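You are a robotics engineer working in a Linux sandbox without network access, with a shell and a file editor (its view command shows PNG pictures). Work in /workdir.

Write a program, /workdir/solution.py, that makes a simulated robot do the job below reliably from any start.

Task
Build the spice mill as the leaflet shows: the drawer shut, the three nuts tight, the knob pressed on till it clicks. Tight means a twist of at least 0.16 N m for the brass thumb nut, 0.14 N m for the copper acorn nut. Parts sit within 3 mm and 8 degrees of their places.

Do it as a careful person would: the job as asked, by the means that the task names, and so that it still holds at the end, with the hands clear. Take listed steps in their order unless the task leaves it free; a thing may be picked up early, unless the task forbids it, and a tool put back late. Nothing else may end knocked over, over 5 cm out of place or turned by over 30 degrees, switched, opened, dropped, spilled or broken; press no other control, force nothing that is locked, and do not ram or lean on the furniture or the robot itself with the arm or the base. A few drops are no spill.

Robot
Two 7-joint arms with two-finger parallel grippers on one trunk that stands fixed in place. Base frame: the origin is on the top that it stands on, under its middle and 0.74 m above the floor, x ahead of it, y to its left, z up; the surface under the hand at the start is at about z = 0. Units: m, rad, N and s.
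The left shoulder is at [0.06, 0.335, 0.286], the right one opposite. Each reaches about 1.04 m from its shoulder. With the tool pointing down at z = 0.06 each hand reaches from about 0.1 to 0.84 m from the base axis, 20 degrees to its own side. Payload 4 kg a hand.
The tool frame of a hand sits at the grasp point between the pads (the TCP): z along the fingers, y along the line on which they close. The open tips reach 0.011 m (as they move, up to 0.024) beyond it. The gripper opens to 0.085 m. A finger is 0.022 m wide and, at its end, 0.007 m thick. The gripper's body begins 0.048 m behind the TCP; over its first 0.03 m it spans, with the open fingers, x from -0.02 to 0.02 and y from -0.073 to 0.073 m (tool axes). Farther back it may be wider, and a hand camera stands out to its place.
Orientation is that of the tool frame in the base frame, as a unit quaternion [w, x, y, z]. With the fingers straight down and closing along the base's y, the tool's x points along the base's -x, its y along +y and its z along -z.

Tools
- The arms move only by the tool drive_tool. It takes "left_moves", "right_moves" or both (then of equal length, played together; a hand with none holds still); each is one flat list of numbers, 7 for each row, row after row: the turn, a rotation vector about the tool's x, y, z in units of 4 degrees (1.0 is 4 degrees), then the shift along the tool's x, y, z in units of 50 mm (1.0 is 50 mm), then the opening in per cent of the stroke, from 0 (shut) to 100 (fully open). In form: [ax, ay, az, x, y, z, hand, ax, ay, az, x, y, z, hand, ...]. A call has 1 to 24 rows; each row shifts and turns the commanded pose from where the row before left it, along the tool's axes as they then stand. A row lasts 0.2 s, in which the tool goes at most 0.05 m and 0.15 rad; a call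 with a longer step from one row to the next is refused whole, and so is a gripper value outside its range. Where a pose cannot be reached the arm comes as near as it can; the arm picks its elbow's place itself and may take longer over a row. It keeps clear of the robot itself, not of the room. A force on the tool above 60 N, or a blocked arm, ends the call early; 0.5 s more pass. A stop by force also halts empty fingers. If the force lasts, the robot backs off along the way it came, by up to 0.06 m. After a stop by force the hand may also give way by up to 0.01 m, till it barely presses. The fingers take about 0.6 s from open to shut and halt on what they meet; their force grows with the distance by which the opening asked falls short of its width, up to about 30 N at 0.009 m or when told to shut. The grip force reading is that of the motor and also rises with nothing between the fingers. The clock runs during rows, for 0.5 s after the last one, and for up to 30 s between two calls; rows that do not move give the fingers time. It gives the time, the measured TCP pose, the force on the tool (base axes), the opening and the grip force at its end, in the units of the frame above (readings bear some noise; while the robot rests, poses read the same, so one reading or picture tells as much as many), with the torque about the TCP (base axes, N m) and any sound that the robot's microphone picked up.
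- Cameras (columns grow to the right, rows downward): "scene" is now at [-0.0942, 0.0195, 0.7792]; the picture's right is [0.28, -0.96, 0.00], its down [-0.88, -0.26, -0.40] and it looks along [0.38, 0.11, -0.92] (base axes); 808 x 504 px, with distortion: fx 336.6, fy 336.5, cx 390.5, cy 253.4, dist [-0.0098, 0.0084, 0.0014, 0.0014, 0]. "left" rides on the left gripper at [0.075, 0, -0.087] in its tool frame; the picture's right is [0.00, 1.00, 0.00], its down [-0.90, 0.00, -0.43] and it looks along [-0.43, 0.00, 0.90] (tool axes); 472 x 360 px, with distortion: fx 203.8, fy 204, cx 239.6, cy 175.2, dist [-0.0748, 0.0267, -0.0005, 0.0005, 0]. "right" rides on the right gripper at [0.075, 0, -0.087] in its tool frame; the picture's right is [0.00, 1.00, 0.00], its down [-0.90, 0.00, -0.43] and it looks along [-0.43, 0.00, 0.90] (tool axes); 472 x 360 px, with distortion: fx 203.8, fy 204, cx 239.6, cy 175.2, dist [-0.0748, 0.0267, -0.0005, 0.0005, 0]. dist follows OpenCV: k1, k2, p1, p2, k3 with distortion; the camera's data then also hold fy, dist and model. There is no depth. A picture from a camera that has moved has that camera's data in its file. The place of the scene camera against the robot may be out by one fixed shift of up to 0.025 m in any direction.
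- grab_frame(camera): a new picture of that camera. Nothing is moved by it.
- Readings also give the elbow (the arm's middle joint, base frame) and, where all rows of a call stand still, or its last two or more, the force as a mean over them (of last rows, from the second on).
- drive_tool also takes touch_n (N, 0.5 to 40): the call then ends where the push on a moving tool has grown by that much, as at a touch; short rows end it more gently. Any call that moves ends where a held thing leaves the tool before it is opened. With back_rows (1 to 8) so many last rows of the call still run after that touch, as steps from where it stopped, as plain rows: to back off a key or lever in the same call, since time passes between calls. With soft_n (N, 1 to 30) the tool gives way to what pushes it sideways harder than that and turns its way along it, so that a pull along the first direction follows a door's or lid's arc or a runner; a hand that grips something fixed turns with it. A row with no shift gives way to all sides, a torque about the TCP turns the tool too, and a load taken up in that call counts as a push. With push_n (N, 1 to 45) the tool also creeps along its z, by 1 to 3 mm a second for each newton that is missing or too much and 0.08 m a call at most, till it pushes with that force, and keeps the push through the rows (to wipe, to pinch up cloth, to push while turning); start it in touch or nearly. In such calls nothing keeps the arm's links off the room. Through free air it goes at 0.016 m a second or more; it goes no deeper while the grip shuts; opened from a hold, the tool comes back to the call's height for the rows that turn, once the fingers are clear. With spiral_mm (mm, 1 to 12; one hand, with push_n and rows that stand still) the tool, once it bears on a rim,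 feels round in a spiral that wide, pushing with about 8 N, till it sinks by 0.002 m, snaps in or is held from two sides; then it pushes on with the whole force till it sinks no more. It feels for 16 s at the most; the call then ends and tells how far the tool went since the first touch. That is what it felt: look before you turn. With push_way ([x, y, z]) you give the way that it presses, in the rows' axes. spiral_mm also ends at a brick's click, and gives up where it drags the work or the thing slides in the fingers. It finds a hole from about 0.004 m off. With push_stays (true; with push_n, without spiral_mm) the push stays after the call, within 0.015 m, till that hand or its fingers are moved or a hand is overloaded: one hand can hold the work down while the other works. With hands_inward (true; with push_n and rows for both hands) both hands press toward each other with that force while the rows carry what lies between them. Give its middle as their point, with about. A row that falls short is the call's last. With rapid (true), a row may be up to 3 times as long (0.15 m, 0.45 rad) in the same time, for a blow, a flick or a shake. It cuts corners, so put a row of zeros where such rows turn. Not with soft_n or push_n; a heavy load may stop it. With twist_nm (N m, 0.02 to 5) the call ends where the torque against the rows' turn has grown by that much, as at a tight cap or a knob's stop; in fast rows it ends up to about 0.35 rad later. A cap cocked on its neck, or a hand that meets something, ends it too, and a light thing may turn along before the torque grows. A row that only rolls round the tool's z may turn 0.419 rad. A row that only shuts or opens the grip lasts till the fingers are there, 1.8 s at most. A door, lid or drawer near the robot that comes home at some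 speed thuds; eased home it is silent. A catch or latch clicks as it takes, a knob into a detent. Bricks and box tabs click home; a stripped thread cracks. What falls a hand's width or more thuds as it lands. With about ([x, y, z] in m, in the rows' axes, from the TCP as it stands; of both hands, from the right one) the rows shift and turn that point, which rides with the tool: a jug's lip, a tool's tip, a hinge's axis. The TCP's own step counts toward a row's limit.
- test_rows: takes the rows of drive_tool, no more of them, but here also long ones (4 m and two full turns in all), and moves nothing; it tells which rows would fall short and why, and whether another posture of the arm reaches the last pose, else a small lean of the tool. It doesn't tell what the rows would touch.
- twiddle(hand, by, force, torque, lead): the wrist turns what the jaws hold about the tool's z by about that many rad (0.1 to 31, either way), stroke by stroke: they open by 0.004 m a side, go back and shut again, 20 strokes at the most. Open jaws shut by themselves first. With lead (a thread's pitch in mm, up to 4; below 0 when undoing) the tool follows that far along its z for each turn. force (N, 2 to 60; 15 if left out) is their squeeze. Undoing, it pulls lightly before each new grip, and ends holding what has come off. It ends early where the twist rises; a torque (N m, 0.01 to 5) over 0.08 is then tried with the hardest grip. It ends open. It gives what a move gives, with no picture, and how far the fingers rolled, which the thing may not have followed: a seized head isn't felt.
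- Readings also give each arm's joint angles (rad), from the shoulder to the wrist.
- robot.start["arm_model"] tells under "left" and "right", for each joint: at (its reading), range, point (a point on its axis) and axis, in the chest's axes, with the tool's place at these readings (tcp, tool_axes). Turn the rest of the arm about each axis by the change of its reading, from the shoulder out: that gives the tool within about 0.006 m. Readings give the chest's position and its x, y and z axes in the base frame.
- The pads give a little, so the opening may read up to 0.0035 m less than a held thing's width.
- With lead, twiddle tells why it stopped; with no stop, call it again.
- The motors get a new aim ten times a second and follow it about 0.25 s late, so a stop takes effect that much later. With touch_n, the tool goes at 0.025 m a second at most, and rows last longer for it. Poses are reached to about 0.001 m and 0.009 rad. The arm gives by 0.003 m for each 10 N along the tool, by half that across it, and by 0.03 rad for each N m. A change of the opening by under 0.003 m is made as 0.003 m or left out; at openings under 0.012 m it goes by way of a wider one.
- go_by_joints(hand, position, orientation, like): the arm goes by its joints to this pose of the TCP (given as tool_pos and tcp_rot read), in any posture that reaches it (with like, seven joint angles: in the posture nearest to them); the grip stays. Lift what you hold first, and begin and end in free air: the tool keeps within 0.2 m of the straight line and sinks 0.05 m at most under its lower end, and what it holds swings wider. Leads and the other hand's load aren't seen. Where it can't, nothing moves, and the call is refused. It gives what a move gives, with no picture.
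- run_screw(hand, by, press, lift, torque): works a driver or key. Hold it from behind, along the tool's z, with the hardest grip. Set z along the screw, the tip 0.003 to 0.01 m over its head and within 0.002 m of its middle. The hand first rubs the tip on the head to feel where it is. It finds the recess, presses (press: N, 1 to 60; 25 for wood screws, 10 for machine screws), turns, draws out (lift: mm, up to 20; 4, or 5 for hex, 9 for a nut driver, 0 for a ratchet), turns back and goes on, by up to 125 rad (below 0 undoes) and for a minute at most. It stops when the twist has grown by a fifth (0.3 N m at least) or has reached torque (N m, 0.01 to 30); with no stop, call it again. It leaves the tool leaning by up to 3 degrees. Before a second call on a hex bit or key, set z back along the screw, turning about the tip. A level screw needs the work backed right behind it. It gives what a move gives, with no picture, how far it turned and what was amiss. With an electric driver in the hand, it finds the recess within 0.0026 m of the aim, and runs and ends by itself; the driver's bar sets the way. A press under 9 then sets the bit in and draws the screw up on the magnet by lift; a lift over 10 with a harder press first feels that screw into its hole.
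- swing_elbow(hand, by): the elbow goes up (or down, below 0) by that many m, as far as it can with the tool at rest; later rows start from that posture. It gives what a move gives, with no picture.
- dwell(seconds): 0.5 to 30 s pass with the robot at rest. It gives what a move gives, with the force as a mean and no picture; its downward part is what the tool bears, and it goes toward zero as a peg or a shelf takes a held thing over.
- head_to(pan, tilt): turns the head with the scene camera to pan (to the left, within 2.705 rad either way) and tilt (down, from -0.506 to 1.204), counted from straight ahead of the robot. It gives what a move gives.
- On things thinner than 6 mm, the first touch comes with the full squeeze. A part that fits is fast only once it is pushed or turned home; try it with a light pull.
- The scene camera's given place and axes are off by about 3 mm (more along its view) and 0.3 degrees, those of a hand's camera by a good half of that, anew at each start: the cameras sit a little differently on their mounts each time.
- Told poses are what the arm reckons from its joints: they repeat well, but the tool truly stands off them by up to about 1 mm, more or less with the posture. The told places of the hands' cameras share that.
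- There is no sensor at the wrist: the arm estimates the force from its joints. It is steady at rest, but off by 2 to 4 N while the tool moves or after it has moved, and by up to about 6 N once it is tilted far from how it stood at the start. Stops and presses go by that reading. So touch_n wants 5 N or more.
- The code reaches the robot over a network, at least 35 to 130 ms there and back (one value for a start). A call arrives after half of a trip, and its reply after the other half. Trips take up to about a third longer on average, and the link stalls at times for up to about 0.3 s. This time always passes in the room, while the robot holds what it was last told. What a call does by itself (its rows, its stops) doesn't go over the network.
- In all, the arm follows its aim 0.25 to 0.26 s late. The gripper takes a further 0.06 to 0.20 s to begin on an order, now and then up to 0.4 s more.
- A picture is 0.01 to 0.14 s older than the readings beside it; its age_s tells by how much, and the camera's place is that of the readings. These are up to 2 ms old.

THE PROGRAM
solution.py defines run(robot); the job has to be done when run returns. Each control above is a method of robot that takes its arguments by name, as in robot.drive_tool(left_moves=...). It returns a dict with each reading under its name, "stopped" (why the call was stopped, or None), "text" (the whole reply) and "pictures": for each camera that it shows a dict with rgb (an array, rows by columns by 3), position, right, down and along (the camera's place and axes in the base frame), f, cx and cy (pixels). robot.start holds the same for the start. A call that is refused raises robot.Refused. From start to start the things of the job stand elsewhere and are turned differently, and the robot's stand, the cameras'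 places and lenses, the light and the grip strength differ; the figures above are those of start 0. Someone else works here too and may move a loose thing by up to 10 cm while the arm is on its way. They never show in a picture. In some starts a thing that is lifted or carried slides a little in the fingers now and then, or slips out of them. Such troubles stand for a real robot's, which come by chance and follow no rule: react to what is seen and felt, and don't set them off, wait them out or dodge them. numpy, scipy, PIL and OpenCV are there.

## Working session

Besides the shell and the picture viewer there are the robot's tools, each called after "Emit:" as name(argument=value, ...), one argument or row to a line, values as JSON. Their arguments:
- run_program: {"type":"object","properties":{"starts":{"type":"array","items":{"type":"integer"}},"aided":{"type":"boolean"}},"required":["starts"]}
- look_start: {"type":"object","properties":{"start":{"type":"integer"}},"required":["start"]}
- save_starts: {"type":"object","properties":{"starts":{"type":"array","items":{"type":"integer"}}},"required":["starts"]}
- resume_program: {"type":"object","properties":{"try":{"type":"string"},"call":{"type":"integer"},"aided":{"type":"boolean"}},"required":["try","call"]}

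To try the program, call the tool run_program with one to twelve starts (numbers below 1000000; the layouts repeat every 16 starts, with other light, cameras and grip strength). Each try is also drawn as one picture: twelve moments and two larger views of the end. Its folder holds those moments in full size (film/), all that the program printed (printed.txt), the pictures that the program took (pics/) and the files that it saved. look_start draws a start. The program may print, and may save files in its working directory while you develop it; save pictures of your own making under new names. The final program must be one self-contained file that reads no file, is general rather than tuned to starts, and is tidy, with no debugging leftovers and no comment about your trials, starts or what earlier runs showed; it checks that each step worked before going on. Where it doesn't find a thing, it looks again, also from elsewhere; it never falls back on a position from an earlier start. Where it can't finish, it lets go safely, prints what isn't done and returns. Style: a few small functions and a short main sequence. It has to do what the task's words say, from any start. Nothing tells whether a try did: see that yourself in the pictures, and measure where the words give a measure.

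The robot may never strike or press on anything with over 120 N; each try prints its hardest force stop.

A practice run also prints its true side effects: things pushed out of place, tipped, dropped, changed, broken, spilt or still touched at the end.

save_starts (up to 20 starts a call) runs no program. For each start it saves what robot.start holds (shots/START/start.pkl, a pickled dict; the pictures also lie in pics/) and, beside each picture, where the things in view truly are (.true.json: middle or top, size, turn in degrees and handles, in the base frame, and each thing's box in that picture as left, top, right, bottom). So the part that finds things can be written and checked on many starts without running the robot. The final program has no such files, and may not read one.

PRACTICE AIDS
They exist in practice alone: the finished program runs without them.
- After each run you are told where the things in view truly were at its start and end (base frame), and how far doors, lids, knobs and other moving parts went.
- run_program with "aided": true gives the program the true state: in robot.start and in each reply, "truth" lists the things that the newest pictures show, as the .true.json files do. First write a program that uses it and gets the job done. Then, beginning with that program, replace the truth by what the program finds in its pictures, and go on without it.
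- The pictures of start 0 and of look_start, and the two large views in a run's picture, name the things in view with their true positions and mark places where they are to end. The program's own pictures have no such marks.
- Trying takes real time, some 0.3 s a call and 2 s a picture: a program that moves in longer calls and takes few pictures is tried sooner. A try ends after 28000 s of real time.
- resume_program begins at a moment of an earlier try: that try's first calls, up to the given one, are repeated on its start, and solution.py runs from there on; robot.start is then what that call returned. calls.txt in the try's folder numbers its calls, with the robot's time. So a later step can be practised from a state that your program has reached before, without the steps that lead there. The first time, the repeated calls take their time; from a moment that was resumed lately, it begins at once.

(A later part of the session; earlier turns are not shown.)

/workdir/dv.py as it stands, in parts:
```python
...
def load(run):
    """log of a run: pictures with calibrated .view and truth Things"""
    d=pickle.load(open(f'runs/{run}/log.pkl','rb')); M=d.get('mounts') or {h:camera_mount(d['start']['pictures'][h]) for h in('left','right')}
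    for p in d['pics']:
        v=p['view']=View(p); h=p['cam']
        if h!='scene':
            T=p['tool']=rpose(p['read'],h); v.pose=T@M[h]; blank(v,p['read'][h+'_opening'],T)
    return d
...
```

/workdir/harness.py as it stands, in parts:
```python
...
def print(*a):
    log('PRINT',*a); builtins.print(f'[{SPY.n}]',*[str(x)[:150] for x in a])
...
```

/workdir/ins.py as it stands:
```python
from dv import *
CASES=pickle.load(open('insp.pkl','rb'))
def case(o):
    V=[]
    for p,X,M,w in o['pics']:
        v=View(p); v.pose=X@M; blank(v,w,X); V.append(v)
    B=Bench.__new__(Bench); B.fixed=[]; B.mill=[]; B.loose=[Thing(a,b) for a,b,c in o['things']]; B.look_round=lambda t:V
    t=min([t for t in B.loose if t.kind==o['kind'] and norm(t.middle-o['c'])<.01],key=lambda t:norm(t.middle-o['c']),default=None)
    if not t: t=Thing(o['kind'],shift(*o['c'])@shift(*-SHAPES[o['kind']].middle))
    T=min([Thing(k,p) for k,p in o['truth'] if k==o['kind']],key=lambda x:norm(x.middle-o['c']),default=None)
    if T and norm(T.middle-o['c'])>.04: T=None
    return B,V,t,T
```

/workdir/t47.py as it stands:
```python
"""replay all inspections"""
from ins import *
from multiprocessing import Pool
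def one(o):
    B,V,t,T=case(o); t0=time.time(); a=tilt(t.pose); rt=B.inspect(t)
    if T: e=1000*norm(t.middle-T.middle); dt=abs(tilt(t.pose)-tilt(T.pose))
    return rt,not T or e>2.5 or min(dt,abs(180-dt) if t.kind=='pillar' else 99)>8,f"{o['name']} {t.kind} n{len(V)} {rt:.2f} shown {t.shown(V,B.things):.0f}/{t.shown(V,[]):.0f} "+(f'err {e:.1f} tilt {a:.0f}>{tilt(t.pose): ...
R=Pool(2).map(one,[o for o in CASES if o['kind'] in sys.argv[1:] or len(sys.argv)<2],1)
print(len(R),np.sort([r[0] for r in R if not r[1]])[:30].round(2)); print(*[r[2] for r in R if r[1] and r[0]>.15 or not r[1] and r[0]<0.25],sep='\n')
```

```bash
cd /workdir && python - <<'E'
import pickle
print(sorted({o['name'][:3] for o in pickle.load(open('insp.pkl','rb'))}))
E
python t48.py 03 04 05 && time python t47.py 'thumb nut' 'acorn nut' | cut -c1-170
```

```text
['032', '033', '034', '038', '040', '041']
415 Counter({'spindle': 120, 'knob': 72, 'thumb nut': 55, 'pillar': 48, 'bridge': 39, 'crank': 26, 'acorn nut': 24, 'ring': 13, 'drawer': 11, 'hopper': 7}) Counter({3: 308, 2: 71, 1: 36})
79 [0.28 0.28 0.29 0.3  0.3  0.3  0.31 0.31 0.31 0.31 0.33 0.33 0.34 0.34 0.35 0.35 0.35 0.35 0.35 0.36 0.36 0.38 0.39 0.39 0.39 0.4  0.41 0.42 0.42 0.42]
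034_start54 p133 acorn nut n3 0.30 shown 269/269 err 0.7 tilt 90>91/105 0s
038_start66 p113 thumb nut n3 0.41 shown 312/312 err 1.2 tilt 61>89/80 1s
038_start69 p183 acorn nut n3 0.15 shown 254/254 no truth [ 0.18 -0.17  0.06] 1s
038_start69 p206 acorn nut n3 0.22 shown 226/275 no truth [ 0.46 -0.22  0.01] 1s
038_start79 p77 acorn nut n3 0.18 shown 83/243 no truth [ 0.62 -0.    0.07] 1s
052_start111 p106 thumb nut n1 0.19 shown 81/81 no truth [0.45 0.08 0.07] 0s
052_start111 p133 thumb nut n1 0.18 shown 82/82 no truth [0.45 0.08 0.07] 0s
052_start111 p149 thumb nut n1 0.17 shown 82/82 no truth [0.45 0.08 0.07] 0s
052_start111 p170 thumb nut n1 0.19 shown 82/82 no truth [0.45 0.08 0.07] 0s
056_start111 p28 thumb nut n3 0.38 shown 234/234 err 2.9 tilt 85>0/62 0s
real	0m20.785s
user	0m38.663s
sys	0m0.981s
```

```bash
cd /workdir && wc -l src/*.py && cat src/f_bench.py
```

```text
  108 src/a_geom.py
  128 src/b_shapes.py
  131 src/c_sight.py
  178 src/d_find.py
  288 src/e_arms.py
  344 src/f_bench.py
  508 src/g_job.py
 1685 total
# ---------------------------------------------------------------- the bench

GENTLY = {'step': 0.003, 'touch_n': 6}
REGRIP, LIKELY, CERTAIN = 5, 0.22, 0.3
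SURVEYS = [((-0.36, -0.12, 0.12, 0.36), (-0.36, -0.1)), ((-0.48, -0.24, 0, 0.24, 0.48), (-0.45, -0.25, -0.05))]
OBLIQUE = combos(turn('z', [-30, 0, 30]), np.r_[turn('y', [-12, -25]), turn('z', [180]) @ turn('y', 62)])
ASKEW = np.array([SAME, *(way @ mm(z=z) @ turn('x', dip) @ inv(way) for way in all_round(30) for z, dip in ((3, 8), (6, 16), (6, 36)))])
DROOP = turn('y', 6)
PART_WAY = {'drawer': mm(y=np.arange(-46, 51, 4)),
            'crank': np.r_[ASKEW, combos(inv(DROOP), turn('z', np.arange(-60, 61, 15)), mm(z=[0, 9]) @ turn('y', [6, 14]))]}


class Bench:
    """The two hands and all that is known about the table. The mill is the box and what is fitted to it."""

    def __init__(self, robot):
        self.robot, self.hands = robot, [Hand(robot, side) for side in ('left', 'right')]
        self.fixed, self.loose, self.mill = [Thing('robot', SAME)], [], []
        self.handled = None  # the part that a hand last went for
        self.reserved = []  # room that is kept free on the table
        self.offered = []  # the seat of a part that has been brought to the mill, but not yet seen there

    @property
    def things(self):
        return self.fixed + self.loose + self.mill

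    @property
    def area(self):
        return self.the('leaflet').pose

    def the(self, kind):
        for thing in self.things:
            if thing.kind == kind:
                return thing
        raise Trouble(f'no {kind} is to be seen')

    def heights(self, *without):
        return Heights([thing for thing in self.things if thing not in without])

    def other(self, hand):
        return self.hands[1 - hand.index]

    def add_to_mill(self, thing):
        self.loose.remove(thing)
        self.mill.append(thing)
        self.offered = []

    def park(self, hand):
        if not hand.parked:
            with suppress(Trouble):
                hand.travel(hand.tool([hand.home, *READY]), self.heights())
            hand.fold(PARKED)

    def use(self, hand):
        self.park(self.other(hand))
        if hand.parked:
            hand.fold(READY)

    # ------------------------------------------------------------ looking

    def find_bearings(self):
        """Finds the leaflet, which marks the back of the table, and a place of rest for each arm."""
        for hand in self.hands:
            hand.rise(0.42 - hand.pose[2, 3])
        pan, dip = self.robot.start['head pan, tilt']
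        for aside in (0, 0.5, -0.5, 0):
            if leaflet := find_leaflet(View(self.robot.grab_frame(camera='scene')['pictures']['scene'])):
                self.fixed.append(Thing('leaflet', upright(leaflet.pose)))
                break
            self.robot.head_to(pan=pan + aside, tilt=dip - 0.2)
        for hand in self.hands:
            hand.home, hand.by_wall = 0.1, moved(inv(self.area), hand.shoulder)[0, 1] > -0.25
            while (inv(self.area) @ hand.tool([hand.home, *READY]))[1, 3] > 0.03 and hand.home > -0.6:
                hand.home -= 0.05
            hand.fold(PARKED)

    def look_at(self, point, distance, ways=combos(all_round(15), turn('y', [-25, -12, 0, 15, 30]))):
        """Takes a picture of the point, if a hand can get there."""
        heights = self.heights()
        poses = combos(shift(*point), ways, DOWN, shift(*-moved(self.hands[0].mount, np.array([0, 0, distance]))[0]))
        cost = np.array([hand.strain(poses, heights) + hand.parked for hand in self.hands])
        cost += 10 * heights.risk(shift(z=-0.03) @ poses, 1.2 * hand_points(STROKE))
        if np.isinf(cost.min()):
            return []
        hand, pose = self.hands[cost.argmin() // len(poses)], poses[cost.argmin() % len(poses)]
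        self.use(hand)
        hand.asked = STROKE
        with suppress(Trouble):
            hand.travel(pose, heights)
        return [hand.look()]

    def survey(self, closely=False):
        """Looks over the whole table, more closely if something is missing, and finds every part anew."""
        views, before = [], [thing for thing in self.loose if thing is not self.handled and tilt(thing.pose) < 3]
        for across, along in SURVEYS[::-1] if closely else SURVEYS:
            spots = moved(self.area, np.array(list(product(across, along, [0]))))
            for spot in sorted(spots, key=lambda spot: spot[1] / (spot[0] + 0.2)):
                views += self.look_at(spot, 0.33)
            fit(self.the('leaflet'), views, (0.02, 0.02, 0, 0, 0, 0.03), tries=4000)
            search = Search(views, self.fixed, self.area)
            if self.mill:
                self.follow_mill(search.find('box'))
            for thing in self.mill[1:]:
                search.add(thing)
            wanted = Counter([*LOOKS, 'pillar', 'thumb nut']) - Counter(thing.kind for thing in self.mill)
            found = [search.find(kind) for kind in wanted.elements()]
            self.loose = [thing for thing in found if thing]
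            if all(found):
                break
        for thing in list(self.loose):
            as_before = not self.handled or any(norm(thing.middle - old.middle) < 0.004 for old in before)
            if thing.kind not in ('box', 'board') and (tilt(thing.pose) > 25 or not as_before) and self.inspect(thing) < LIKELY:
                self.loose.remove(thing)
        for kind in (wanted - Counter(thing.kind for thing in self.loose)).elements():
            self.loose += self.hunt(kind, views)

    def hunt(self, kind, views):
        """Looks closely for a missing part: on the seat where it was last set, then wherever something odd shows."""
        for seat in self.offered:
            with suppress(Trouble):
                if seat.kind == kind:
                    return [self.find_on_mill(seat)]
        views = views + [view for side in self.the('box').pose @ all_round(90) for view in self.look_at_side(side)]
        ratings = {}
        for thing in Search(views, self.things, self.area).suspects(kind):
            if max(ratings.values(), default=0) < CERTAIN:
                ratings[thing] = self.inspect(thing)
        return [max(ratings, key=ratings.get)] if max(ratings.values(), default=0) > LIKELY else []

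    def look_at_side(self, box):
        """Looks at the side that is the front of a box at this pose."""
        return self.look_at(place(box @ mm(0, -50, 45)), 0.25, turn('z', heading(box) + 90) @ OBLIQUE)

    def look_round(self, thing):
        sides = all_round(120)[:, None] @ OBLIQUE
        return [view for ways in sides for view in self.look_at(thing.middle, 0.19, ways) or self.look_at(thing.middle, 0.27, ways)]

    def inspect(self, thing):
        """Looks closely from three sides at which way up a thing lies, and whether it leans on something. Returns the rating."""
        views, others = self.look_round(thing), set(self.things) - {thing}
        poses = np.concatenate([resting(thing.kind, degrees, 20) for degrees in LOOKS[thing.kind].tilts + LOOKS[thing.kind].rare_tilts])
        poses = shift(*thing.middle[:2]) @ poses
        points = moved(poses, thing.shape.points)
        lifts = np.maximum(self.heights(thing).top[cells(points)] - points[..., 2], 0).max(1)
        poses = [thing.pose, *poses[lifts > 0], *shift(z=lifts) @ poses]
        found, ratings = best_fits([Thing(thing.kind, pose) for pose in poses], views, others)
        leaning = [Thing(thing.kind, guess.pose) for guess in found if lifts.any()]
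        found, ratings = found + leaning, [*ratings, *(rate(guess, views, others, 2000, leaning=True) for guess in leaning)]
        if views:  # seen from all sides, a tipped pose is as good a guess as any
            thing.pose = found[np.argmax([rating + 0.01 * len(views) * guess.tipped for guess, rating in zip(found, ratings)])].pose
        return max(ratings) * (thing.shown(views, others) / (thing.shown(views, []) + 10)) ** 0.25

    def find_on_mill(self, seat):
        """Looks closely from three sides at whether a part sits on its seat or lies askew there."""
        views, leeway = self.look_round(seat), (0.002, 0.002, 0.002, 0.05, 0.05, 0.1 * (seat.kind == 'crank'))
        found = [Thing(seat.kind, pose) for pose in seat.pose @ PART_WAY.get(seat.kind, ASKEW)]
        ratings = [fit(thing, views, leeway, others=self.mill) for thing in found]
        if max(ratings) < 0.19:
            raise Trouble(f'the {seat.kind} is not on the mill')
        return found[0 if ratings[0] > max(ratings) - 0.03 else np.argmax(ratings)]

    def follow_mill(self, box):
        """Takes over a new pose of the box, which may have been found back to front."""
        if box:
            change = min(box.pose @ all_round(180) @ inv(self.mill[0].pose), key=lambda change: abs(heading(change)))
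            for thing in self.mill + self.offered:
                thing.pose = change @ thing.pose

    def fit_mill(self, pose, view):
        """Lays the mill on the picture, from this pose of the box. Returns the rating and the new pose."""
        for leeway in ((0.008, 0.008, 0, 0, 0, 0.08), (0.002, 0.002, 0.002, 0, 0, 0.02)):
            parts = [Thing(thing.kind, pose @ inv(self.mill[0].pose) @ thing.pose) for thing in self.mill]
            steady = [part for part in parts if part.kind not in ('drawer', 'crank', 'knob')]
            change, rating = align(steady, [view], np.array(leeway), parts + self.loose)
            pose = change @ pose
        return rating, pose

    def see_mill(self, view):
        """Corrects the mill's pose by a picture that shows enough of it, with a wider search if it has been pushed."""
        if sum(part.shown([view], self.things) for part in self.mill) < 200:
            return
        for pushes in ([SAME], combos(mm(*np.mgrid[-24:25:12, -24:25:12]), turn('z', np.arange(-20, 21, 10)))):
            rating, pose = max((self.fit_mill(upright(self.mill[0].pose) @ push, view) for push in pushes), key=lambda found: found[0])
            if rating > 0.22:
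                return self.follow_mill(Thing('box', pose))
        raise Trouble('the mill is no longer where it was')

    # ------------------------------------------------------------ planning

    def costs(self, tools, openings, heights):
        """What each of these tool poses costs each hand."""
        cost = np.array([hand.strain(tools, heights) + hand.strain(shift(z=0.07) @ tools, heights) for hand in self.hands]) / 2
        for opening in np.unique(openings):
            able = np.isfinite(cost).any(0) & (openings == opening)
            sight = moved(tools[able], np.linspace((0.01, 0, 0), place(self.hands[0].mount), 15))
            cost[:, able] += heights.risk(shift(z=0.002) @ tools[able], hand_points(opening)) + 2 * (heights.gap(sight, 2) < 0)
        return cost

    def holds(self, kind, pose, heights):
        """For each hand and grip, the cost and the tool's pose of the best way to hold a part at that pose."""
        tools, count = combos(pose, twins(kind), grips(kind).poses), len(twins(kind))
        cost = self.costs(tools, np.tile(grips(kind).widths, count) + PLAY, heights).reshape(2, count, -1)
        return cost.min(1) + grips(kind).costs / 2, tools[cost.argmin(1) * cost.shape[2] + np.arange(cost.shape[2])]

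    def effort(self, thing, *without):
        """What the easiest grip on the thing costs."""
        return self.holds(thing.kind, thing.pose, self.heights(thing, *without))[0].min()

    def free_spots(self, thing, righted=False):
        """Some roomy places where the thing can lie. One that has tipped over is righted by letting it go nearly upright, or on its side."""
        heights = Heights([other for other in self.things if other is not thing] + self.reserved)
        rests = resting(thing.kind, min(LOOKS[thing.kind].tilts, key=lambda degrees: thing.tipped * abs(degrees - tilt(thing.pose))), 45)
        if thing.tipped and righted:
            rests = shift(z=0.003) @ np.concatenate([resting(thing.kind, degrees, 45) for degrees in (20 if 'nut' in thing.kind else 10, 85)])
        poses = combos(self.area, shift(*np.mgrid[-0.45:0.46:0.025, -0.5:-0.08:0.025]), rests)
        middles, points = moved(poses, thing.shape.middle[None])[:, 0], moved(poses, thing.shape.points[::20])
        cost = norm(middles - (0.4, 0, 0), axis=1) + 0.3 * (heights.gap(points, 4) < 0) + 9 * (heights.gap(points, 3) < 0)
        cost += np.interp(heights.room(middles[:, None]), [0.08, 0.16], [0.3, 0])
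        spots = []
        while len(spots) < max(12, 3 * len(rests)) and cost.min() < 9:
            spots.append(poses[cost.argmin()])
            cost[(norm(middles - middles[cost.argmin()], axis=1) < 0.12) & np.isclose(poses, spots[-1])[:, :3, :3].all((1, 2))] = 9
        return spots

    def route(self, thing, start, end, heights):
        """What each grip costs on the best way from start to end, and the spot where that way first sets the thing down, if any."""
        ways = [(end, None)]
        for righted, enough, unknown in ((True, end.min() + REGRIP, 30), (False, 99, np.inf)):
            onward = np.min([cost for cost, _ in ways], 0)
            for spot in self.free_spots(thing, righted) if (start + onward).min() > enough else []:
                between = self.holds(thing.kind, spot, heights)[0]
                ways.append((between + REGRIP + min((between + onward).min(), unknown), spot))
        return min(((start + cost, spot) for cost, spot in ways), key=lambda way: way[0].min())

    def fetch(self, thing, goals, extra=0):
        """Takes the thing in a grip that suits the goals; sets it down in between if that is better. Returns the hand."""
        for _ in range(5):
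            self.make_room(thing)
            heights = self.heights(thing)
            start, tools = self.holds(thing.kind, thing.pose, heights)
            end = np.mean([self.holds(thing.kind, goal, heights)[0] for goal in goals], 0) + extra
            cost, stop = self.route(thing, start, end, heights)
            hand = self.pick(thing, cost, tools)
            if stop is None:
                return hand
            self.put_down(hand, stop)
        raise Trouble(f'no grip on the {thing.kind} suits its seat')

    def make_room(self, thing):
        """Puts a neighbour aside if that leaves no good grip on the thing."""
        effort = self.effort(thing)
        near = [other for other in self.loose if other is not thing and other.kind not in ('box', 'board') and effort > REGRIP
                and norm(other.middle - thing.middle) < other.shape.radius + thing.shape.radius + 0.04]
        efforts = [self.effort(thing, other) + self.effort(other) + REGRIP for other in near]
        if min(efforts, default=np.inf) < effort:
            self.put_aside(near[np.argmin(efforts)])

    def put_aside(self, thing):
        heights = self.heights(thing)
        start, tools = self.holds(thing.kind, thing.pose, heights)
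        cost, spot = min(((start + self.holds(thing.kind, spot, heights)[0], spot) for spot in self.free_spots(thing)), key=lambda way: way[0].min())
        self.put_down(self.pick(thing, cost, tools), spot)

    # ------------------------------------------------------------ handling

    def pick(self, thing, cost, tools):
        """Takes the thing in the cheapest of these ways. Returns the hand."""
        if np.isinf(cost.min()):
            raise Trouble(f'the {thing.kind} cannot be gripped where it lies')
        best = np.unravel_index(cost.argmin(), cost.shape)
        hand, grip, heights, width = self.hands[best[0]], inv(thing.pose) @ tools[best], self.heights(), grips(thing.kind).widths[best[1]]
        self.use(hand)
        self.handled = thing
        hand.open_to(STROKE)
        above, turning = hand.headroom(tools[best], heights), 0 if thing.shape.round and tilt(thing.pose) < 10 else 0.08
        for height in (above + 0.05, above):
            hand.travel(shift(z=height) @ thing.pose @ grip, heights)
            if fit(thing, [hand.look()], (0.005, 0.005, 0, 0, 0, turning), others=self.things) < 0.15:
                raise Trouble(f'the {thing.kind} is no longer where it was')
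        hand.asked = min(width + PLAY, STROKE)
        hand.drive(shift(z=above) @ thing.pose @ grip)
        hand.drive(thing.pose @ grip, step=0.005, touch_n=8)
        if norm(place(hand.pose) - place(thing.pose @ grip)) > 0.004:
            raise Trouble(f'the fingers met something on their way to the {thing.kind}')
        hand.settle(thing.pose @ grip)
        hand.open_to(0)
        if abs(hand.opening - width) > 0.004:
            raise Trouble(f'the fingers did not close on the {thing.kind}')
        hand.load, hand.grip, hand.width = thing, inv(grip), width
        hand.grip[[0, 2], 3] = (inv(hand.pose) @ thing.pose)[[0, 2], 3]
        hand.rise(0.02, step=0.007)
        return hand

    def carry(self, hand, goal):
        """Brings the load to just above the goal. Returns how it is turned there, and a picture."""
        thing, heights = hand.load, self.heights(hand.load)
        tools = goal @ twins(thing.kind) @ inv(hand.grip)
        cost = [self.costs(shift(z=lift) @ tools, hand.width + PLAY, heights)[hand.index] + 2000 * lift for lift in (0, 0.006)]
        if np.isinf(np.min(cost)):
            raise Trouble(f'the {thing.kind} cannot be set down as it is held')
        best = np.argmin(cost) % len(tools)
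        hand.travel(shift(z=hand.headroom(tools[best], heights)) @ tools[best], heights)
        return twins(thing.kind)[best], self.see_load(hand)

    def see_load(self, hand):
        """Sees how the load sits in the fingers: about as it was gripped, or where it has slid to. Returns the picture."""
        thing, view, across = hand.load, hand.look(), hand.pose[:3, 1]
        thing.pose, slid = hand.pose @ hand.grip, Thing(thing.kind, shift(z=-0.008) @ hand.pose @ hand.grip)
        frame = shift(*place(hand.pose @ shift(z=0.017))) @ turn('z', np.degrees(np.arctan2(-across[0], across[1])))
        fit(slid, [view], (0.007, 0, 0.013, 0, 0.15, 0), frame=frame, tries=20000)
        tipping = 0.2 if thing.kind == 'ring' else 0.05 * (thing.shape.radius > 0.04 and thing.kind != 'hopper')
        leeway = (0.0025, 0, 0.0008 + 0.002 * (thing.kind in ('spindle', 'ring')), 0, tipping, 0.04 * (thing.kind == 'bridge'))
        as_gripped, as_slid = (fit(guess, [view], leeway, frame=frame, tries=4000) for guess in (thing, slid))
        if as_slid > as_gripped + 0.16:
            thing.pose = slid.pose
        hand.grip = inv(hand.pose) @ shift(*-0.0005 * frame[:3, 0]) @ thing.pose  # blur makes a near thing seem smaller, so farther
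        return view

    def lower(self, hand, goal):
        """Lowers the load from straight above till it bears. Returns how far above the goal it then is."""
        tool = goal @ inv(hand.grip)
        hand.settle(shift(z=hand.pose[2, 3] - tool[2, 3] - 0.008) @ tool)
        hand.drive(shift(z=-0.002) @ tool, **GENTLY)
        return hand.pose[2, 3] - tool[2, 3]

    def let_go(self, hand):
        """Opens the fingers a little and draws them away upward."""
        if hand.load:
            hand.load.pose, hand.load = hand.pose @ hand.grip, None
        hand.open_to(hand.opening + PLAY)
        hand.rise(hand.headroom(hand.pose, self.heights()), step=0.01)
        hand.open_to(STROKE)

    def put_down(self, hand, spot):
        thing = hand.load
        if self.lower(hand, spot @ self.carry(hand, spot)[0]) > 0.007:
            raise Trouble(f'the {thing.kind} met something as it was set down')
        self.let_go(hand)
        thing.pose = upright(spot) if tilt(spot) < 25 else spot
        fit(thing, [hand.look()], (0.008, 0.008, 0, 0, 0, 0.1), others=self.things)
        if tilt(spot) > 5 and thing.kind != 'spindle':
            self.inspect(thing)
```

```bash
cd /workdir && cat src/g_job.py
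```

```text
# ---------------------------------------------------------------- the steps

DRAWER_OUT, DRAWER_HALF, DRAWER_SHUT = mm(0, [-120, -68, -18], [13, 7.5, 8])
DRAWER_WAY = mm([0, 0, 2, -2, 2, -2, 0], [-109, -109, -107, -105, -103, -101, -99], [13] + 6 * [7.5])
PUSHING = combos(turn('x', [0, 20, 40]), turn('z', [90, 270]), DOWN, shift(z=-fingertip(0)))
TAPS = place(np.r_[turn('z', [0, 120, 240, 60, 180, 300]) @ mm(1.5), all_round(60) @ mm(2.8)])[:, :2]
THREAD, FORK = 0.006, 0.027
TWIST = {'thumb nut': 0.28, 'acorn nut': 0.25}


def straight(kind):
    """A cost that rules out all grips but those along the part's axis."""
    return np.where(norm(place(grips(kind).poses @ shift(z=-1))[:, :2], axis=1) < 0.001, 0, np.inf)


def find_front(bench, box):
    """Looks at both long sides of the box, for the one with the bright label over the dark opening."""
    sides, contrasts = box.pose @ all_round(180), [0.25, 0.25]
    for i, side in enumerate(sides):
        for view in bench.look_at_side(side):
            label, opening = (view.pixels(place(side @ mm(np.arange(-20, 21), -50, z))) for z in (50, 35))
            contrasts[i] = np.median(sample(view.colour[..., 0], label) - sample(view.colour[..., 0], opening))
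    box.pose = sides[np.argmax(contrasts)]


def choose_site(bench, box):
    """A pose for the box that both hands reach and where the drawer can go in; and the parts in the way there."""
    sites = np.r_[[box.pose], combos(shift(*np.mgrid[0.3:0.53:0.02, -0.12:0.13:0.02]), all_round(15))]
    shifted = np.arange(len(sites)) > 0
    cost = 3 * shifted + (norm((place(sites) - (0.41, 0, 0)) / (0.13, 0.11, 1), axis=1)) ** 4 + (heading(inv(box.pose) @ sites) / 150) ** 2
    aside, ahead, _ = place(inv(bench.area) @ sites @ DRAWER_OUT).T
    cost += 99 * ((ahead < -0.55) | (place(sites @ DRAWER_OUT)[:, 0] < 0.25)) + 5 * (ahead > -0.11 * (abs(aside) < 0.28))
    cost += np.interp(place(inv(bench.area) @ sites)[:, 1], [-0.11, -0.07, -0.069], [0, 1.5, 3])
    in_way = {}
    for thing in bench.things:
        if thing is not box:
            points = thing.points[thing.points[:, 2] < 0.1]
            x, y, _ = np.moveaxis(moved(np.float32(inv(sites)), np.float32(points[::len(points) // 600 + 1])), -1, 0)
            lane = ((abs(x) < 0.06) & (abs(y + 0.125) < 0.068)).any(1) & (thing.kind != 'drawer')
            gap = np.maximum(abs(x) - 0.066, abs(y) - 0.057).min(1)
            effort = min(bench.effort(thing), 99) if thing.kind in GRIPS else 99
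            leaning = thing.kind == 'spindle' and gap[0] < 0.003
            in_way[thing] = lane | shifted & (leaning | (gap < (0.045 if thing.kind in GRIPS else 0.015)))
            cost += in_way[thing] * (3 + effort / 2) + ~shifted * (gap < 0.06) * effort / 2
    best = cost.argmin()
    return sites[best], [thing for thing in in_way if in_way[thing][best] and thing.kind in GRIPS]


def stand_box(bench):
    box = bench.the('box')
    find_front(bench, box)
    site, in_way = choose_site(bench, box)
    bench.reserved = [Thing('box', site), Thing('drawer', site @ DRAWER_OUT)]
    for thing in sorted(in_way, key=lambda thing: thing.kind != 'spindle'):
        bench.make_room(thing)
        bench.put_aside(thing)
    if not np.allclose(site, box.pose):
        bench.put_down(bench.fetch(box, [site]), site)
    bench.add_to_mill(box)


def aim(bench, hand, seat, base):
    """Brings the load over its seat on the base. Returns the pose in which, by the pictures, it will sit."""
    twin, view = bench.carry(hand, base.pose @ seat)
    bench.see_mill(view)
    if base.kind == 'crank':
        fit(base, [view], (0, 0, 0, 0, 0, 0.015), frame=level(base.pose), others=bench.things)
    if hand.load.kind == 'ring':  # it has little play, and over the spindle's top it is still far from its hole
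        hand.drive(shift(z=0.026) @ base.pose @ seat @ twin @ inv(hand.grip), step=0.005, touch_n=8)
        bench.see_mill(bench.see_load(hand))
    return base.pose @ seat @ twin


def tap_in(bench, hand, seat, base):
    """Tries the seat and spots round it till the load goes down. If a tap tips the load, the gap is on its low side."""
    aside = np.zeros(2)
    for spot in TAPS:
        if bench.lower(hand, shift(*aside) @ aim(bench, hand, seat, base)) < 0.004:
            return True
        hand.rise(0.018)
        bench.see_load(hand)
        aside = aside + 0.0014 * unit(hand.load.pose[:2, 2]) if tilt(hand.load.pose) > 3 else spot
    return False


def rub_in(bench, hand, seat, base):
    """Lowers the load, and feels round for the seat if it stands on a rim."""
    goal = aim(bench, hand, seat, base)
    if bench.lower(hand, goal) > 0.0035:
        hand.press(8, spiral_mm=4)
        hand.rise(min(goal[2, 3] - (hand.pose @ hand.grip)[2, 3] - 0.002, 0), **GENTLY)
    return (hand.pose @ hand.grip)[2, 3] - goal[2, 3] < 0.004


def offer(bench, hand, seat, base='box'):
    """Sets the load on its seat. A wide part would tip in the fingers if it were rubbed."""
    kind, base = hand.load.kind, bench.the(base)
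    try:
        if not (tap_in if kind in ('ring', 'hopper', 'bridge') else rub_in)(bench, hand, seat, base):
            raise Trouble(f'the {kind} did not go on')
    finally:  # a part that slips out of the fingers may land on its seat, too
        bench.offered = [Thing(kind, base.pose @ seat)]


def put_on(bench, thing, seat):
    hand = bench.fetch(thing, [bench.the('box').pose @ seat])
    offer(bench, hand, seat)
    return hand


def count_in(bench):
    """Counts the offered part to the mill, if it has been seen on its seat."""
    for seat, thing in product(bench.offered, bench.loose):
        off = inv(seat.pose) @ thing.pose
        if thing.kind == seat.kind and norm(place(off)) < 0.005 and tilt(off) < 8:
            thing.pose = seat.pose @ turn('z', heading(off))
            bench.add_to_mill(thing)
            return True
    return False


def fit_part(bench, mount, kind, seat):
    """Mounts a part, lets go, and looks whether it sits as it should."""
    if count_in(bench):
        return
    thing = bench.the(kind)
    if thing not in bench.loose:
        raise Trouble(f'no loose {kind} is to be seen')
    if thing.tipped and kind in ('bridge', 'crank'):
        lay_flat(bench, thing)
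    if bench.effort(thing) > bench.effort(thing, *bench.mill) + 30:
        shove_mill(bench, thing)
    hand = mount(bench, thing, seat)
    bench.let_go(hand)
    view = hand.look()
    bench.see_mill(view)
    thing.pose = bench.offered[0].pose
    if fit(thing, [view], (0.001, 0.001, 0.0015, 0, 0, 0.1 * (kind == 'crank')), frame=thing.pose, others=bench.mill) < 0.26:
        thing.pose = bench.find_on_mill(bench.offered[0]).pose
    if not count_in(bench):
        raise Trouble(f'the {kind} lies askew')


def reach_for(bench, thing, poises, opening, extra=0):
    """Chooses a hand and one of these tool poses in the frame of a fitted thing."""
    cost = bench.costs(thing.pose @ poises, opening, bench.heights(*([thing, *bench.mill] if opening else []))) + extra
    cost += [[hand.parked] for hand in bench.hands]
    if np.isinf(cost.min()):
        raise Trouble(f'no hand can get at the {thing.kind}')
    hand = bench.hands[cost.argmin() // len(poises)]
    bench.use(hand)
    return hand, poises[cost.argmin() % len(poises)]


def hover(bench, hand, thing, poise):
    """Goes with open fingers to above a pose in the thing's frame, and looks where the mill now is."""
    hand.asked = STROKE
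    hand.travel(shift(z=0.06) @ thing.pose @ poise, bench.heights())
    view = hand.look()
    bench.see_mill(view)
    return view


def shove_mill(bench, thing):
    """Pushes the mill away from a part that has fallen too close to it for the fingers."""
    box, sides = bench.the('box'), all_round(90) @ mm(0, [-80, -90, -80, -90], 60)
    ways = shift(*0.05 * (box.pose @ sides)[:, :3, 1].T)
    risks = bench.heights(*bench.mill).risk(mm(z=3) @ ways @ box.pose, box.shape.points)
    best = np.argmin(np.minimum(risks, 9) - 100 * norm(place(ways @ box.pose) - thing.middle, axis=1))
    hand, poise = reach_for(bench, box, sides[best] @ PUSHING[-2:], 0)
    hover(bench, hand, box, poise)
    hand.open_to(0)
    hand.drive(box.pose @ poise, shift(*1.3 * place(ways[best])) @ box.pose @ poise, step=0.004, touch_n=15)
    hand.drive(box.pose @ poise, step=0.015)
    bench.follow_mill(Thing('box', ways[best] @ box.pose))
    hover(bench, hand, box, poise)


def lay_flat(bench, thing):
    """Takes a flat part that has fallen on its edge by the top, and leans it over till it falls on its underside."""
    under = -thing.pose[:2, 2]
    edge = shift(*place(thing.pose)) @ shift(z=thing.shape.ends[0, 1]) @ turn('z', np.degrees(np.arctan2(under[0], -under[1])))
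    hand, poise = reach_for(bench, thing, combos(inv(thing.pose) @ edge @ mm(0, 4, 13), all_round(180), DOWN, shift(z=-fingertip(0))), 0.02)
    hover(bench, hand, thing, poise)
    hand.open_to(0.02)
    hand.drive(thing.pose @ poise, **GENTLY)
    hand.open_to(0)
    hand.drive(*edge @ turn('x', [10, 20, 30, 40]) @ inv(edge) @ hand.pose, touch_n=10)
    hand.open_to(0.014)
    hand.drive(hand.pose @ shift(z=-0.03), step=0.004)
    bench.let_go(hand)
    if bench.inspect(thing) < LIKELY or thing.tipped:
        raise Trouble(f'the {thing.kind} does not lie flat')


def insert_drawer(bench):
    box, drawer = bench.the('box'), bench.the('drawer')
    aside, inward, _ = place(inv(box.pose) @ drawer.pose)
    if abs(aside) > 0.01 or not -0.1 < inward < 0 or abs(heading(inv(box.pose) @ drawer.pose)) > 15:
        hand = bench.fetch(drawer, box.pose @ [DRAWER_OUT, DRAWER_HALF])
        look_past_drawer(bench, hand)
        bench.carry(hand, box.pose @ DRAWER_OUT)
        out, *way = box.pose @ [DRAWER_OUT, *DRAWER_WAY, DRAWER_HALF] @ inv(hand.grip)  # down on the sill, then in along it with a wiggle
        hand.drive(out, **GENTLY)
        hand.settle(out)
        if hand.drive(*way, step=0.002, touch_n=10):
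            hand.drive(out, step=0.005)
            raise Trouble('the drawer did not go in')
        bench.offered = [Thing('drawer', box.pose @ DRAWER_HALF)]
        bench.let_go(hand)
    shut_drawer(bench)
    bench.add_to_mill(drawer)
    bench.reserved = []


def look_past_drawer(bench, hand):
    """Looks at the box from where the drawer in the hand doesn't hide it."""
    box, heights = bench.the('box'), bench.heights(hand.load)
    stands = combos(box.pose, all_round(30), mm(130, 0, 100), DOWN)
    stands = shift(z=hand.headroom(stands, heights)) @ stands
    turns = heading(inv(stands) @ box.pose @ DRAWER_OUT @ inv(hand.grip))
    hand.travel(stands[np.argmin(bench.costs(stands, hand.width, heights)[hand.index] + abs(turns) / 30)], heights)
    hand.load.pose = hand.pose @ hand.grip
    bench.see_mill(hand.look())


def see_drawer(bench, view):
    """Finds in a picture how far the drawer stands out."""
    shut, drawer = bench.the('box').pose @ DRAWER_SHUT, bench.the('drawer')
    found = [Thing('drawer', pose) for pose in shut @ mm(y=-np.arange(0, 80, 10))]
    ratings = [fit(thing, [view], (0, 0.006, 0, 0.04 * (i > 3), 0, 0), frame=thing.pose, others=set(bench.things) - {drawer})
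               for i, thing in enumerate(found)]
    if max(ratings) < 0.15:
        raise Trouble('the drawer is not in the box')
    drawer.pose = shut @ shift(y=(inv(shut) @ found[np.argmax(ratings)].pose)[1, 3])
    return (inv(drawer.pose) @ shut)[1, 3]


def shut_drawer(bench):
    """Pushes on the drawer's knob with shut fingers till a picture shows it shut."""
    box, drawer = bench.the('box'), bench.the('drawer')
    hand, poise = reach_for(bench, drawer, mm(0, -82, 10) @ PUSHING, 0)
    fingers = moved(poise, hand_points(0))
    slack = drawer.shape.ends[0, 1] - fingers[abs(fingers[:, 2] - 0.02) < 0.005, 1].max()
    see_drawer(bench, hover(bench, hand, drawer, poise))
    for further in (0.002, 0.004, 0.006):
        hand.open_to(0)
        hand.drive(shift(z=0.06) @ drawer.pose @ poise, drawer.pose @ poise, **GENTLY)
        drawer.pose = box.pose @ DRAWER_SHUT
        hand.drive(drawer.pose @ shift(y=slack + further) @ poise, step=0.003, touch_n=12)
        hand.drive(drawer.pose @ poise, shift(z=0.06) @ drawer.pose @ poise, step=0.015)
        if see_drawer(bench, hover(bench, hand, drawer, poise)) < 0.0015:
            return
    raise Trouble('the drawer does not shut')


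def backed_off(tools):
    """Where a helping hand comes from to take these poses."""
    return shift(*-0.06 * unit(tools[..., :2, 2]).T) @ tools


def helping(bench, tools, axis, opening):
    """What these poses cost each hand, which must keep clear of the other one as that turns about the upright axis."""
    points, wrists = moved(tools, hand_points(opening)[::3]) - axis, place(tools) - WRIST * tools[:, :3, 2] - axis
    room = norm(points[..., :2], axis=-1) - np.interp(points[..., 2], [-0.01, 0, 0.04, 0.08, 0.09], [0, 0.035, 0.055, 0.085, 0.12])
    clear = [(room.min(1) > 0) & (hand.sign * wrists[:, 1] > 0.06) for hand in bench.hands]
    heights = bench.heights(*(bench.mill if opening else []))
    coming = [hand.strain(backed_off(tools), heights) for hand in bench.hands]
    return np.where(clear, np.maximum(bench.costs(tools, opening, heights), coming), np.inf)


def corners(box):
    """The tool's poses that have the shut fingers just over a corner of the box."""
    spots = mm([50, 50, -50, -50], [40, -40, 40, -40], 90)
    return combos(box, spots, all_round(15), turn('y', [25, 40, 55]), DOWN, all_round(90), shift(z=-fingertip(0)))


def forks(cranks):
    """The tool's poses that have the end of such a crank between the open fingers."""
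    return combos(cranks, mm(66), turn('y', 70), DOWN, all_round(180), shift(z=-fingertip(FORK)))


def braces(bench, kind, seat):
    """The ways to hold the box down or, for the acorn nut, the crank still: their costs for each hand, the poses, the opening."""
    box, opening = bench.the('box'), FORK * (kind == 'acorn nut')
    tools = forks(level(bench.the('crank').pose)) if opening else corners(box.pose)
    return helping(bench, tools, place(box.pose @ seat), opening), tools, opening


@contextmanager
def braced(bench, helper, kind, seat):
    """Has the helping hand hold against the twist of a nut."""
    cost, tools, opening = braces(bench, kind, seat)
    if np.isinf(cost[helper.index].min()):
        raise Trouble(f'the {helper.side} hand cannot hold the mill')
    tool = tools[cost[helper.index].argmin()]
    helper.fold(READY)
    helper.asked = opening
    helper.travel(backed_off(tool), bench.heights())
    helper.drive(tool, step=0.005, touch_n=10)
    if not opening:
        helper.rise(-0.02, **GENTLY)
        helper.press(14, rows=6, push_stays=True)
    try:
        yield
    finally:
        helper.drive(tool, backed_off(tool), step=0.01)
        bench.park(helper)


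def start_nut(bench, nut, seat):
    """Sets a nut on its thread and gives it a first turn."""
    extra = straight(nut.kind) + braces(bench, nut.kind, seat)[0].min(1)[::-1, None] / 2
    hand = bench.fetch(nut, [bench.the('box').pose @ seat], extra)
    offer(bench, hand, shift(z=THREAD) @ seat)
    nut.pose, hand.load = hand.pose @ hand.grip, None
    with braced(bench, bench.other(hand), nut.kind, seat) if nut.kind == 'acorn nut' else nullcontext():
        for _ in range(2):
            hand.screw(seat[2, 3] + 0.032, TWIST[nut.kind])
    return hand


def round_nut(nut):
    """The tool's poses for turning a fitted nut, and the opening that passes over it."""
    width = grips(nut.kind).widths[0]
    return combos(mm(z=4.5), all_round(15), DOWN, shift(z=-fingertip(width))), width + PLAY


def tighten(bench, seat):
    """Turns the nut that was fitted last down its thread, till it twice holds against more twist than is asked."""
    nut, turned = bench.mill[-1], 0
    nut.pose, twist = bench.the('box').pose @ seat, TWIST[nut.kind]
    poises, opening = round_nut(nut)
    hand, poise = reach_for(bench, nut, poises, opening, braces(bench, nut.kind, seat)[0].min(1)[::-1, None] / 2)
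    view = hover(bench, hand, nut, poise)
    if nut.kind == 'acorn nut':
        see_crank(bench, view)
    hand.open_to(opening)
    hand.drive(nut.pose @ poise, **GENTLY)
    with braced(bench, bench.other(hand), nut.kind, seat):
        height = (nut.pose @ poise)[2, 3]
        for _ in range(16):
            stroke, stopped = hand.screw(height, twist)
            turned += stroke
            if (stopped or turned > 32) and all(hand.try_nut(height, 0.7 * twist) for _ in range(2)):
                break
        else:
            raise Trouble(f'the {nut.kind} did not come tight')
    bench.let_go(hand)


def see_crank(bench, view):
    """Corrects the crank's turn by a picture, and returns it in degrees from the box's long side."""
    crank, hub = bench.the('crank'), shift(*place(bench.the('crank').pose))
    for turns, least in (([SAME], 0.2), (all_round(12), 0.13)):
        found = [Thing('crank', pose) for pose in hub @ turns @ inv(hub) @ crank.pose]
        for leeway in (0.12, 0.03):
            ratings = [fit(thing, [view], (0, 0, 0, 0, 0, leeway), frame=hub, others=set(bench.things) - {crank}) for thing in found]
        if max(ratings) > least:
            crank.pose = found[np.argmax(ratings)].pose
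            return heading(inv(bench.the('box').pose) @ crank.pose)
    raise Trouble('the crank is not to be seen')


def put_on_crank(bench, crank, seat):
    """Turns the crank on the spindle till it drops on the square, and leaves it where a hand can hold it."""
    box, seats = bench.the('box'), seat @ all_round(5)
    nut = box.pose @ seat @ mm(z=9.5)
    cost = helping(bench, forks(box.pose @ seats), place(nut), FORK).reshape(2, len(seats), -1).min(2)
    cost += (bench.holds('acorn nut', nut, bench.heights())[0] + straight('acorn nut')).min(1)[::-1, None]
    cost -= [[5 * norm(bench.the('acorn nut').middle - helper.shoulder)] for helper in bench.hands]
    seat = seats[(cost + np.roll(cost, 2, 1) + np.roll(cost, -2, 1)).argmin() % len(seats)]
    hand = bench.fetch(crank, box.pose @ seat @ turn('z', [-50, 50]), straight('crank'))
    bench.offered = [Thing('crank', box.pose @ seat @ DROOP)]
    if not rub_in(bench, hand, mm(z=8.5) @ seat @ turn('z', -50), box):
        raise Trouble('the crank did not go on')
    for degrees, wobble in ((50, 0), (50, 0), (-50, 1.2), (-50, 1.2), (50, 1.2), (50, 1.2)):
        rows = np.arange(1, 25)
        way = turn('z', degrees * rows / 24) @ mm(wobble * np.sin(rows * np.pi / 3), wobble * np.sin(rows * np.pi / 4))
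        hand.drive(*hand.pose @ hand.grip @ way @ inv(hand.grip), push_n=4)
        if (hand.pose @ hand.grip)[2, 3] < seat[2, 3] + 0.0035:
            break
    else:
        raise Trouble('the crank did not drop on the square')
    hand.drive(hand.pose @ hand.grip @ turn('z', heading(inv(hand.pose @ hand.grip) @ box.pose @ seat)) @ inv(hand.grip), swing=0.06)
    return hand


def turn_crank(bench):
    """Turns the crank by its nut till it points along the box, as in the leaflet."""
    nut, crank = bench.the('acorn nut'), bench.the('crank')
    crank.pose, (poises, opening) = level(crank.pose), round_nut(nut)
    hand, poise = reach_for(bench, nut, poises, opening)
    for _ in range(6):
        off = np.clip(see_crank(bench, hover(bench, hand, nut, poise)), -100, 100)
        if abs(off) < 3:
            return
        first, last = nut.pose @ turn('z', [off / 2, -off / 2]) @ poise
        hand.asked = opening
        hand.drive(shift(z=0.03) @ first)
        hand.drive(first, **GENTLY)
        hand.open_to(0)
        hand.drive(last, swing=0.08)
        crank.pose = crank.pose @ turn('z', -off)
        bench.let_go(hand)
    raise Trouble('the crank does not turn')


def put_on_knob(bench, knob, seat):
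    turn_crank(bench)
    hand = bench.fetch(knob, [bench.the('crank').pose @ seat], straight('knob'))
    offer(bench, hand, mm(z=3) @ seat, 'crank')
    return hand


def press_knob(bench):
    """Presses on the knob with shut fingers, harder and harder, till it clicks."""
    knob = bench.the('knob')
    if not any(hand.clicked for hand in bench.hands):
        hand, poise = reach_for(bench, knob, combos(mm(z=42), all_round(15), DOWN, shift(z=-fingertip(0))), 0)
        hover(bench, hand, knob, poise)
        hand.open_to(0)
        hand.drive(knob.pose @ mm(z=-12) @ poise, **GENTLY)
        for force in (14, 22, 30, 38, 45):
            if not hand.clicked:
                hand.press(force, rows=8)
        hand.rise(0.05, step=0.01)
        if not hand.clicked:
            raise Trouble('the knob does not click')


STEPS = [
    ('table found', Bench.find_bearings),
    ('parts found', Bench.survey),
    ('box stood ready', stand_box),
    ('drawer in and shut', insert_drawer),
    ('spindle in', fit_part, put_on, 'spindle', mm(z=46)),
    ('burr ring in', fit_part, put_on, 'ring', mm(z=60)),
    ('hopper on', fit_part, put_on, 'hopper', mm(z=75)),
    ('first pillar on', fit_part, put_on, 'pillar', mm(50, 0, 72)),
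    ('second pillar on', fit_part, put_on, 'pillar', mm(-50, 0, 72)),
    ('bridge on', fit_part, put_on, 'bridge', mm(z=113)),
    ('first thumb nut on', fit_part, start_nut, 'thumb nut', mm(50, 0, 121)),
    ('first thumb nut tight', tighten, mm(50, 0, 121)),
    ('second thumb nut on', fit_part, start_nut, 'thumb nut', mm(-50, 0, 121)),
    ('second thumb nut tight', tighten, mm(-50, 0, 121)),
    ('crank on', fit_part, put_on_crank, 'crank', mm(z=142.5)),
    ('acorn nut on', fit_part, start_nut, 'acorn nut', mm(z=152)),
    ('acorn nut tight', tighten, mm(z=152)),
    ('knob on', fit_part, put_on_knob, 'knob', mm(72, 0, 9)),
    ('knob clicked home', press_knob),
    ('crank along the box', turn_crank),
    ('drawer still shut', shut_drawer),
]


def lay_down(bench, hand):
    """Puts the load on a free spot or, failing that, on whatever is under it."""
    heights, ways = bench.heights(hand.load), twins(hand.load.kind) @ inv(hand.grip)
    with suppress(Trouble, bench.robot.Refused):
        hand.rise(hand.headroom(hand.pose, heights), step=0.005)
        spots = sorted(bench.free_spots(hand.load), key=lambda spot: bench.costs(spot @ ways, hand.width + PLAY, heights)[hand.index].min())
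        for spot in spots[:1]:
            bench.put_down(hand, spot)
    if hand.load:
        hand.rise(-hand.pose[2, 3], **GENTLY)
        bench.let_go(hand)


def free_hands(bench):
    """Draws both hands clear and lays down what they hold."""
    for hand in sorted(bench.hands, key=lambda hand: tilt(hand.pose)):
        if hand.load:
            lay_down(bench, hand)
        elif not hand.parked:
            bench.let_go(hand)
        bench.park(hand)


def attempt(bench, name, step, *arguments):
    """Does a step; after a mishap it looks over the table again and has another go, in another way if there is one."""
    for hand in bench.hands:
        hand.misses = []
    for again in range(9):
        try:
            if again:
                free_hands(bench)
                bench.survey(closely=again > 2)
            step(bench, *arguments)
            return True
        except (Trouble, bench.robot.Refused) as trouble:
            print(f'{name}: {trouble}')
            for hand in bench.hands:
                hand.misses += [] if hand.parked else [hand.aim]
        except Danger as danger:
            print(f'{name}: {danger}')
            break
    return False


def run(robot):
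    bench = Bench(robot)
    for done, step in enumerate(STEPS):
        if not attempt(bench, *step):
            print('Not done:', ', '.join(name for name, *_ in STEPS[done:]))
            break
    with suppress(Trouble, Danger, robot.Refused):
        free_hands(bench)
```

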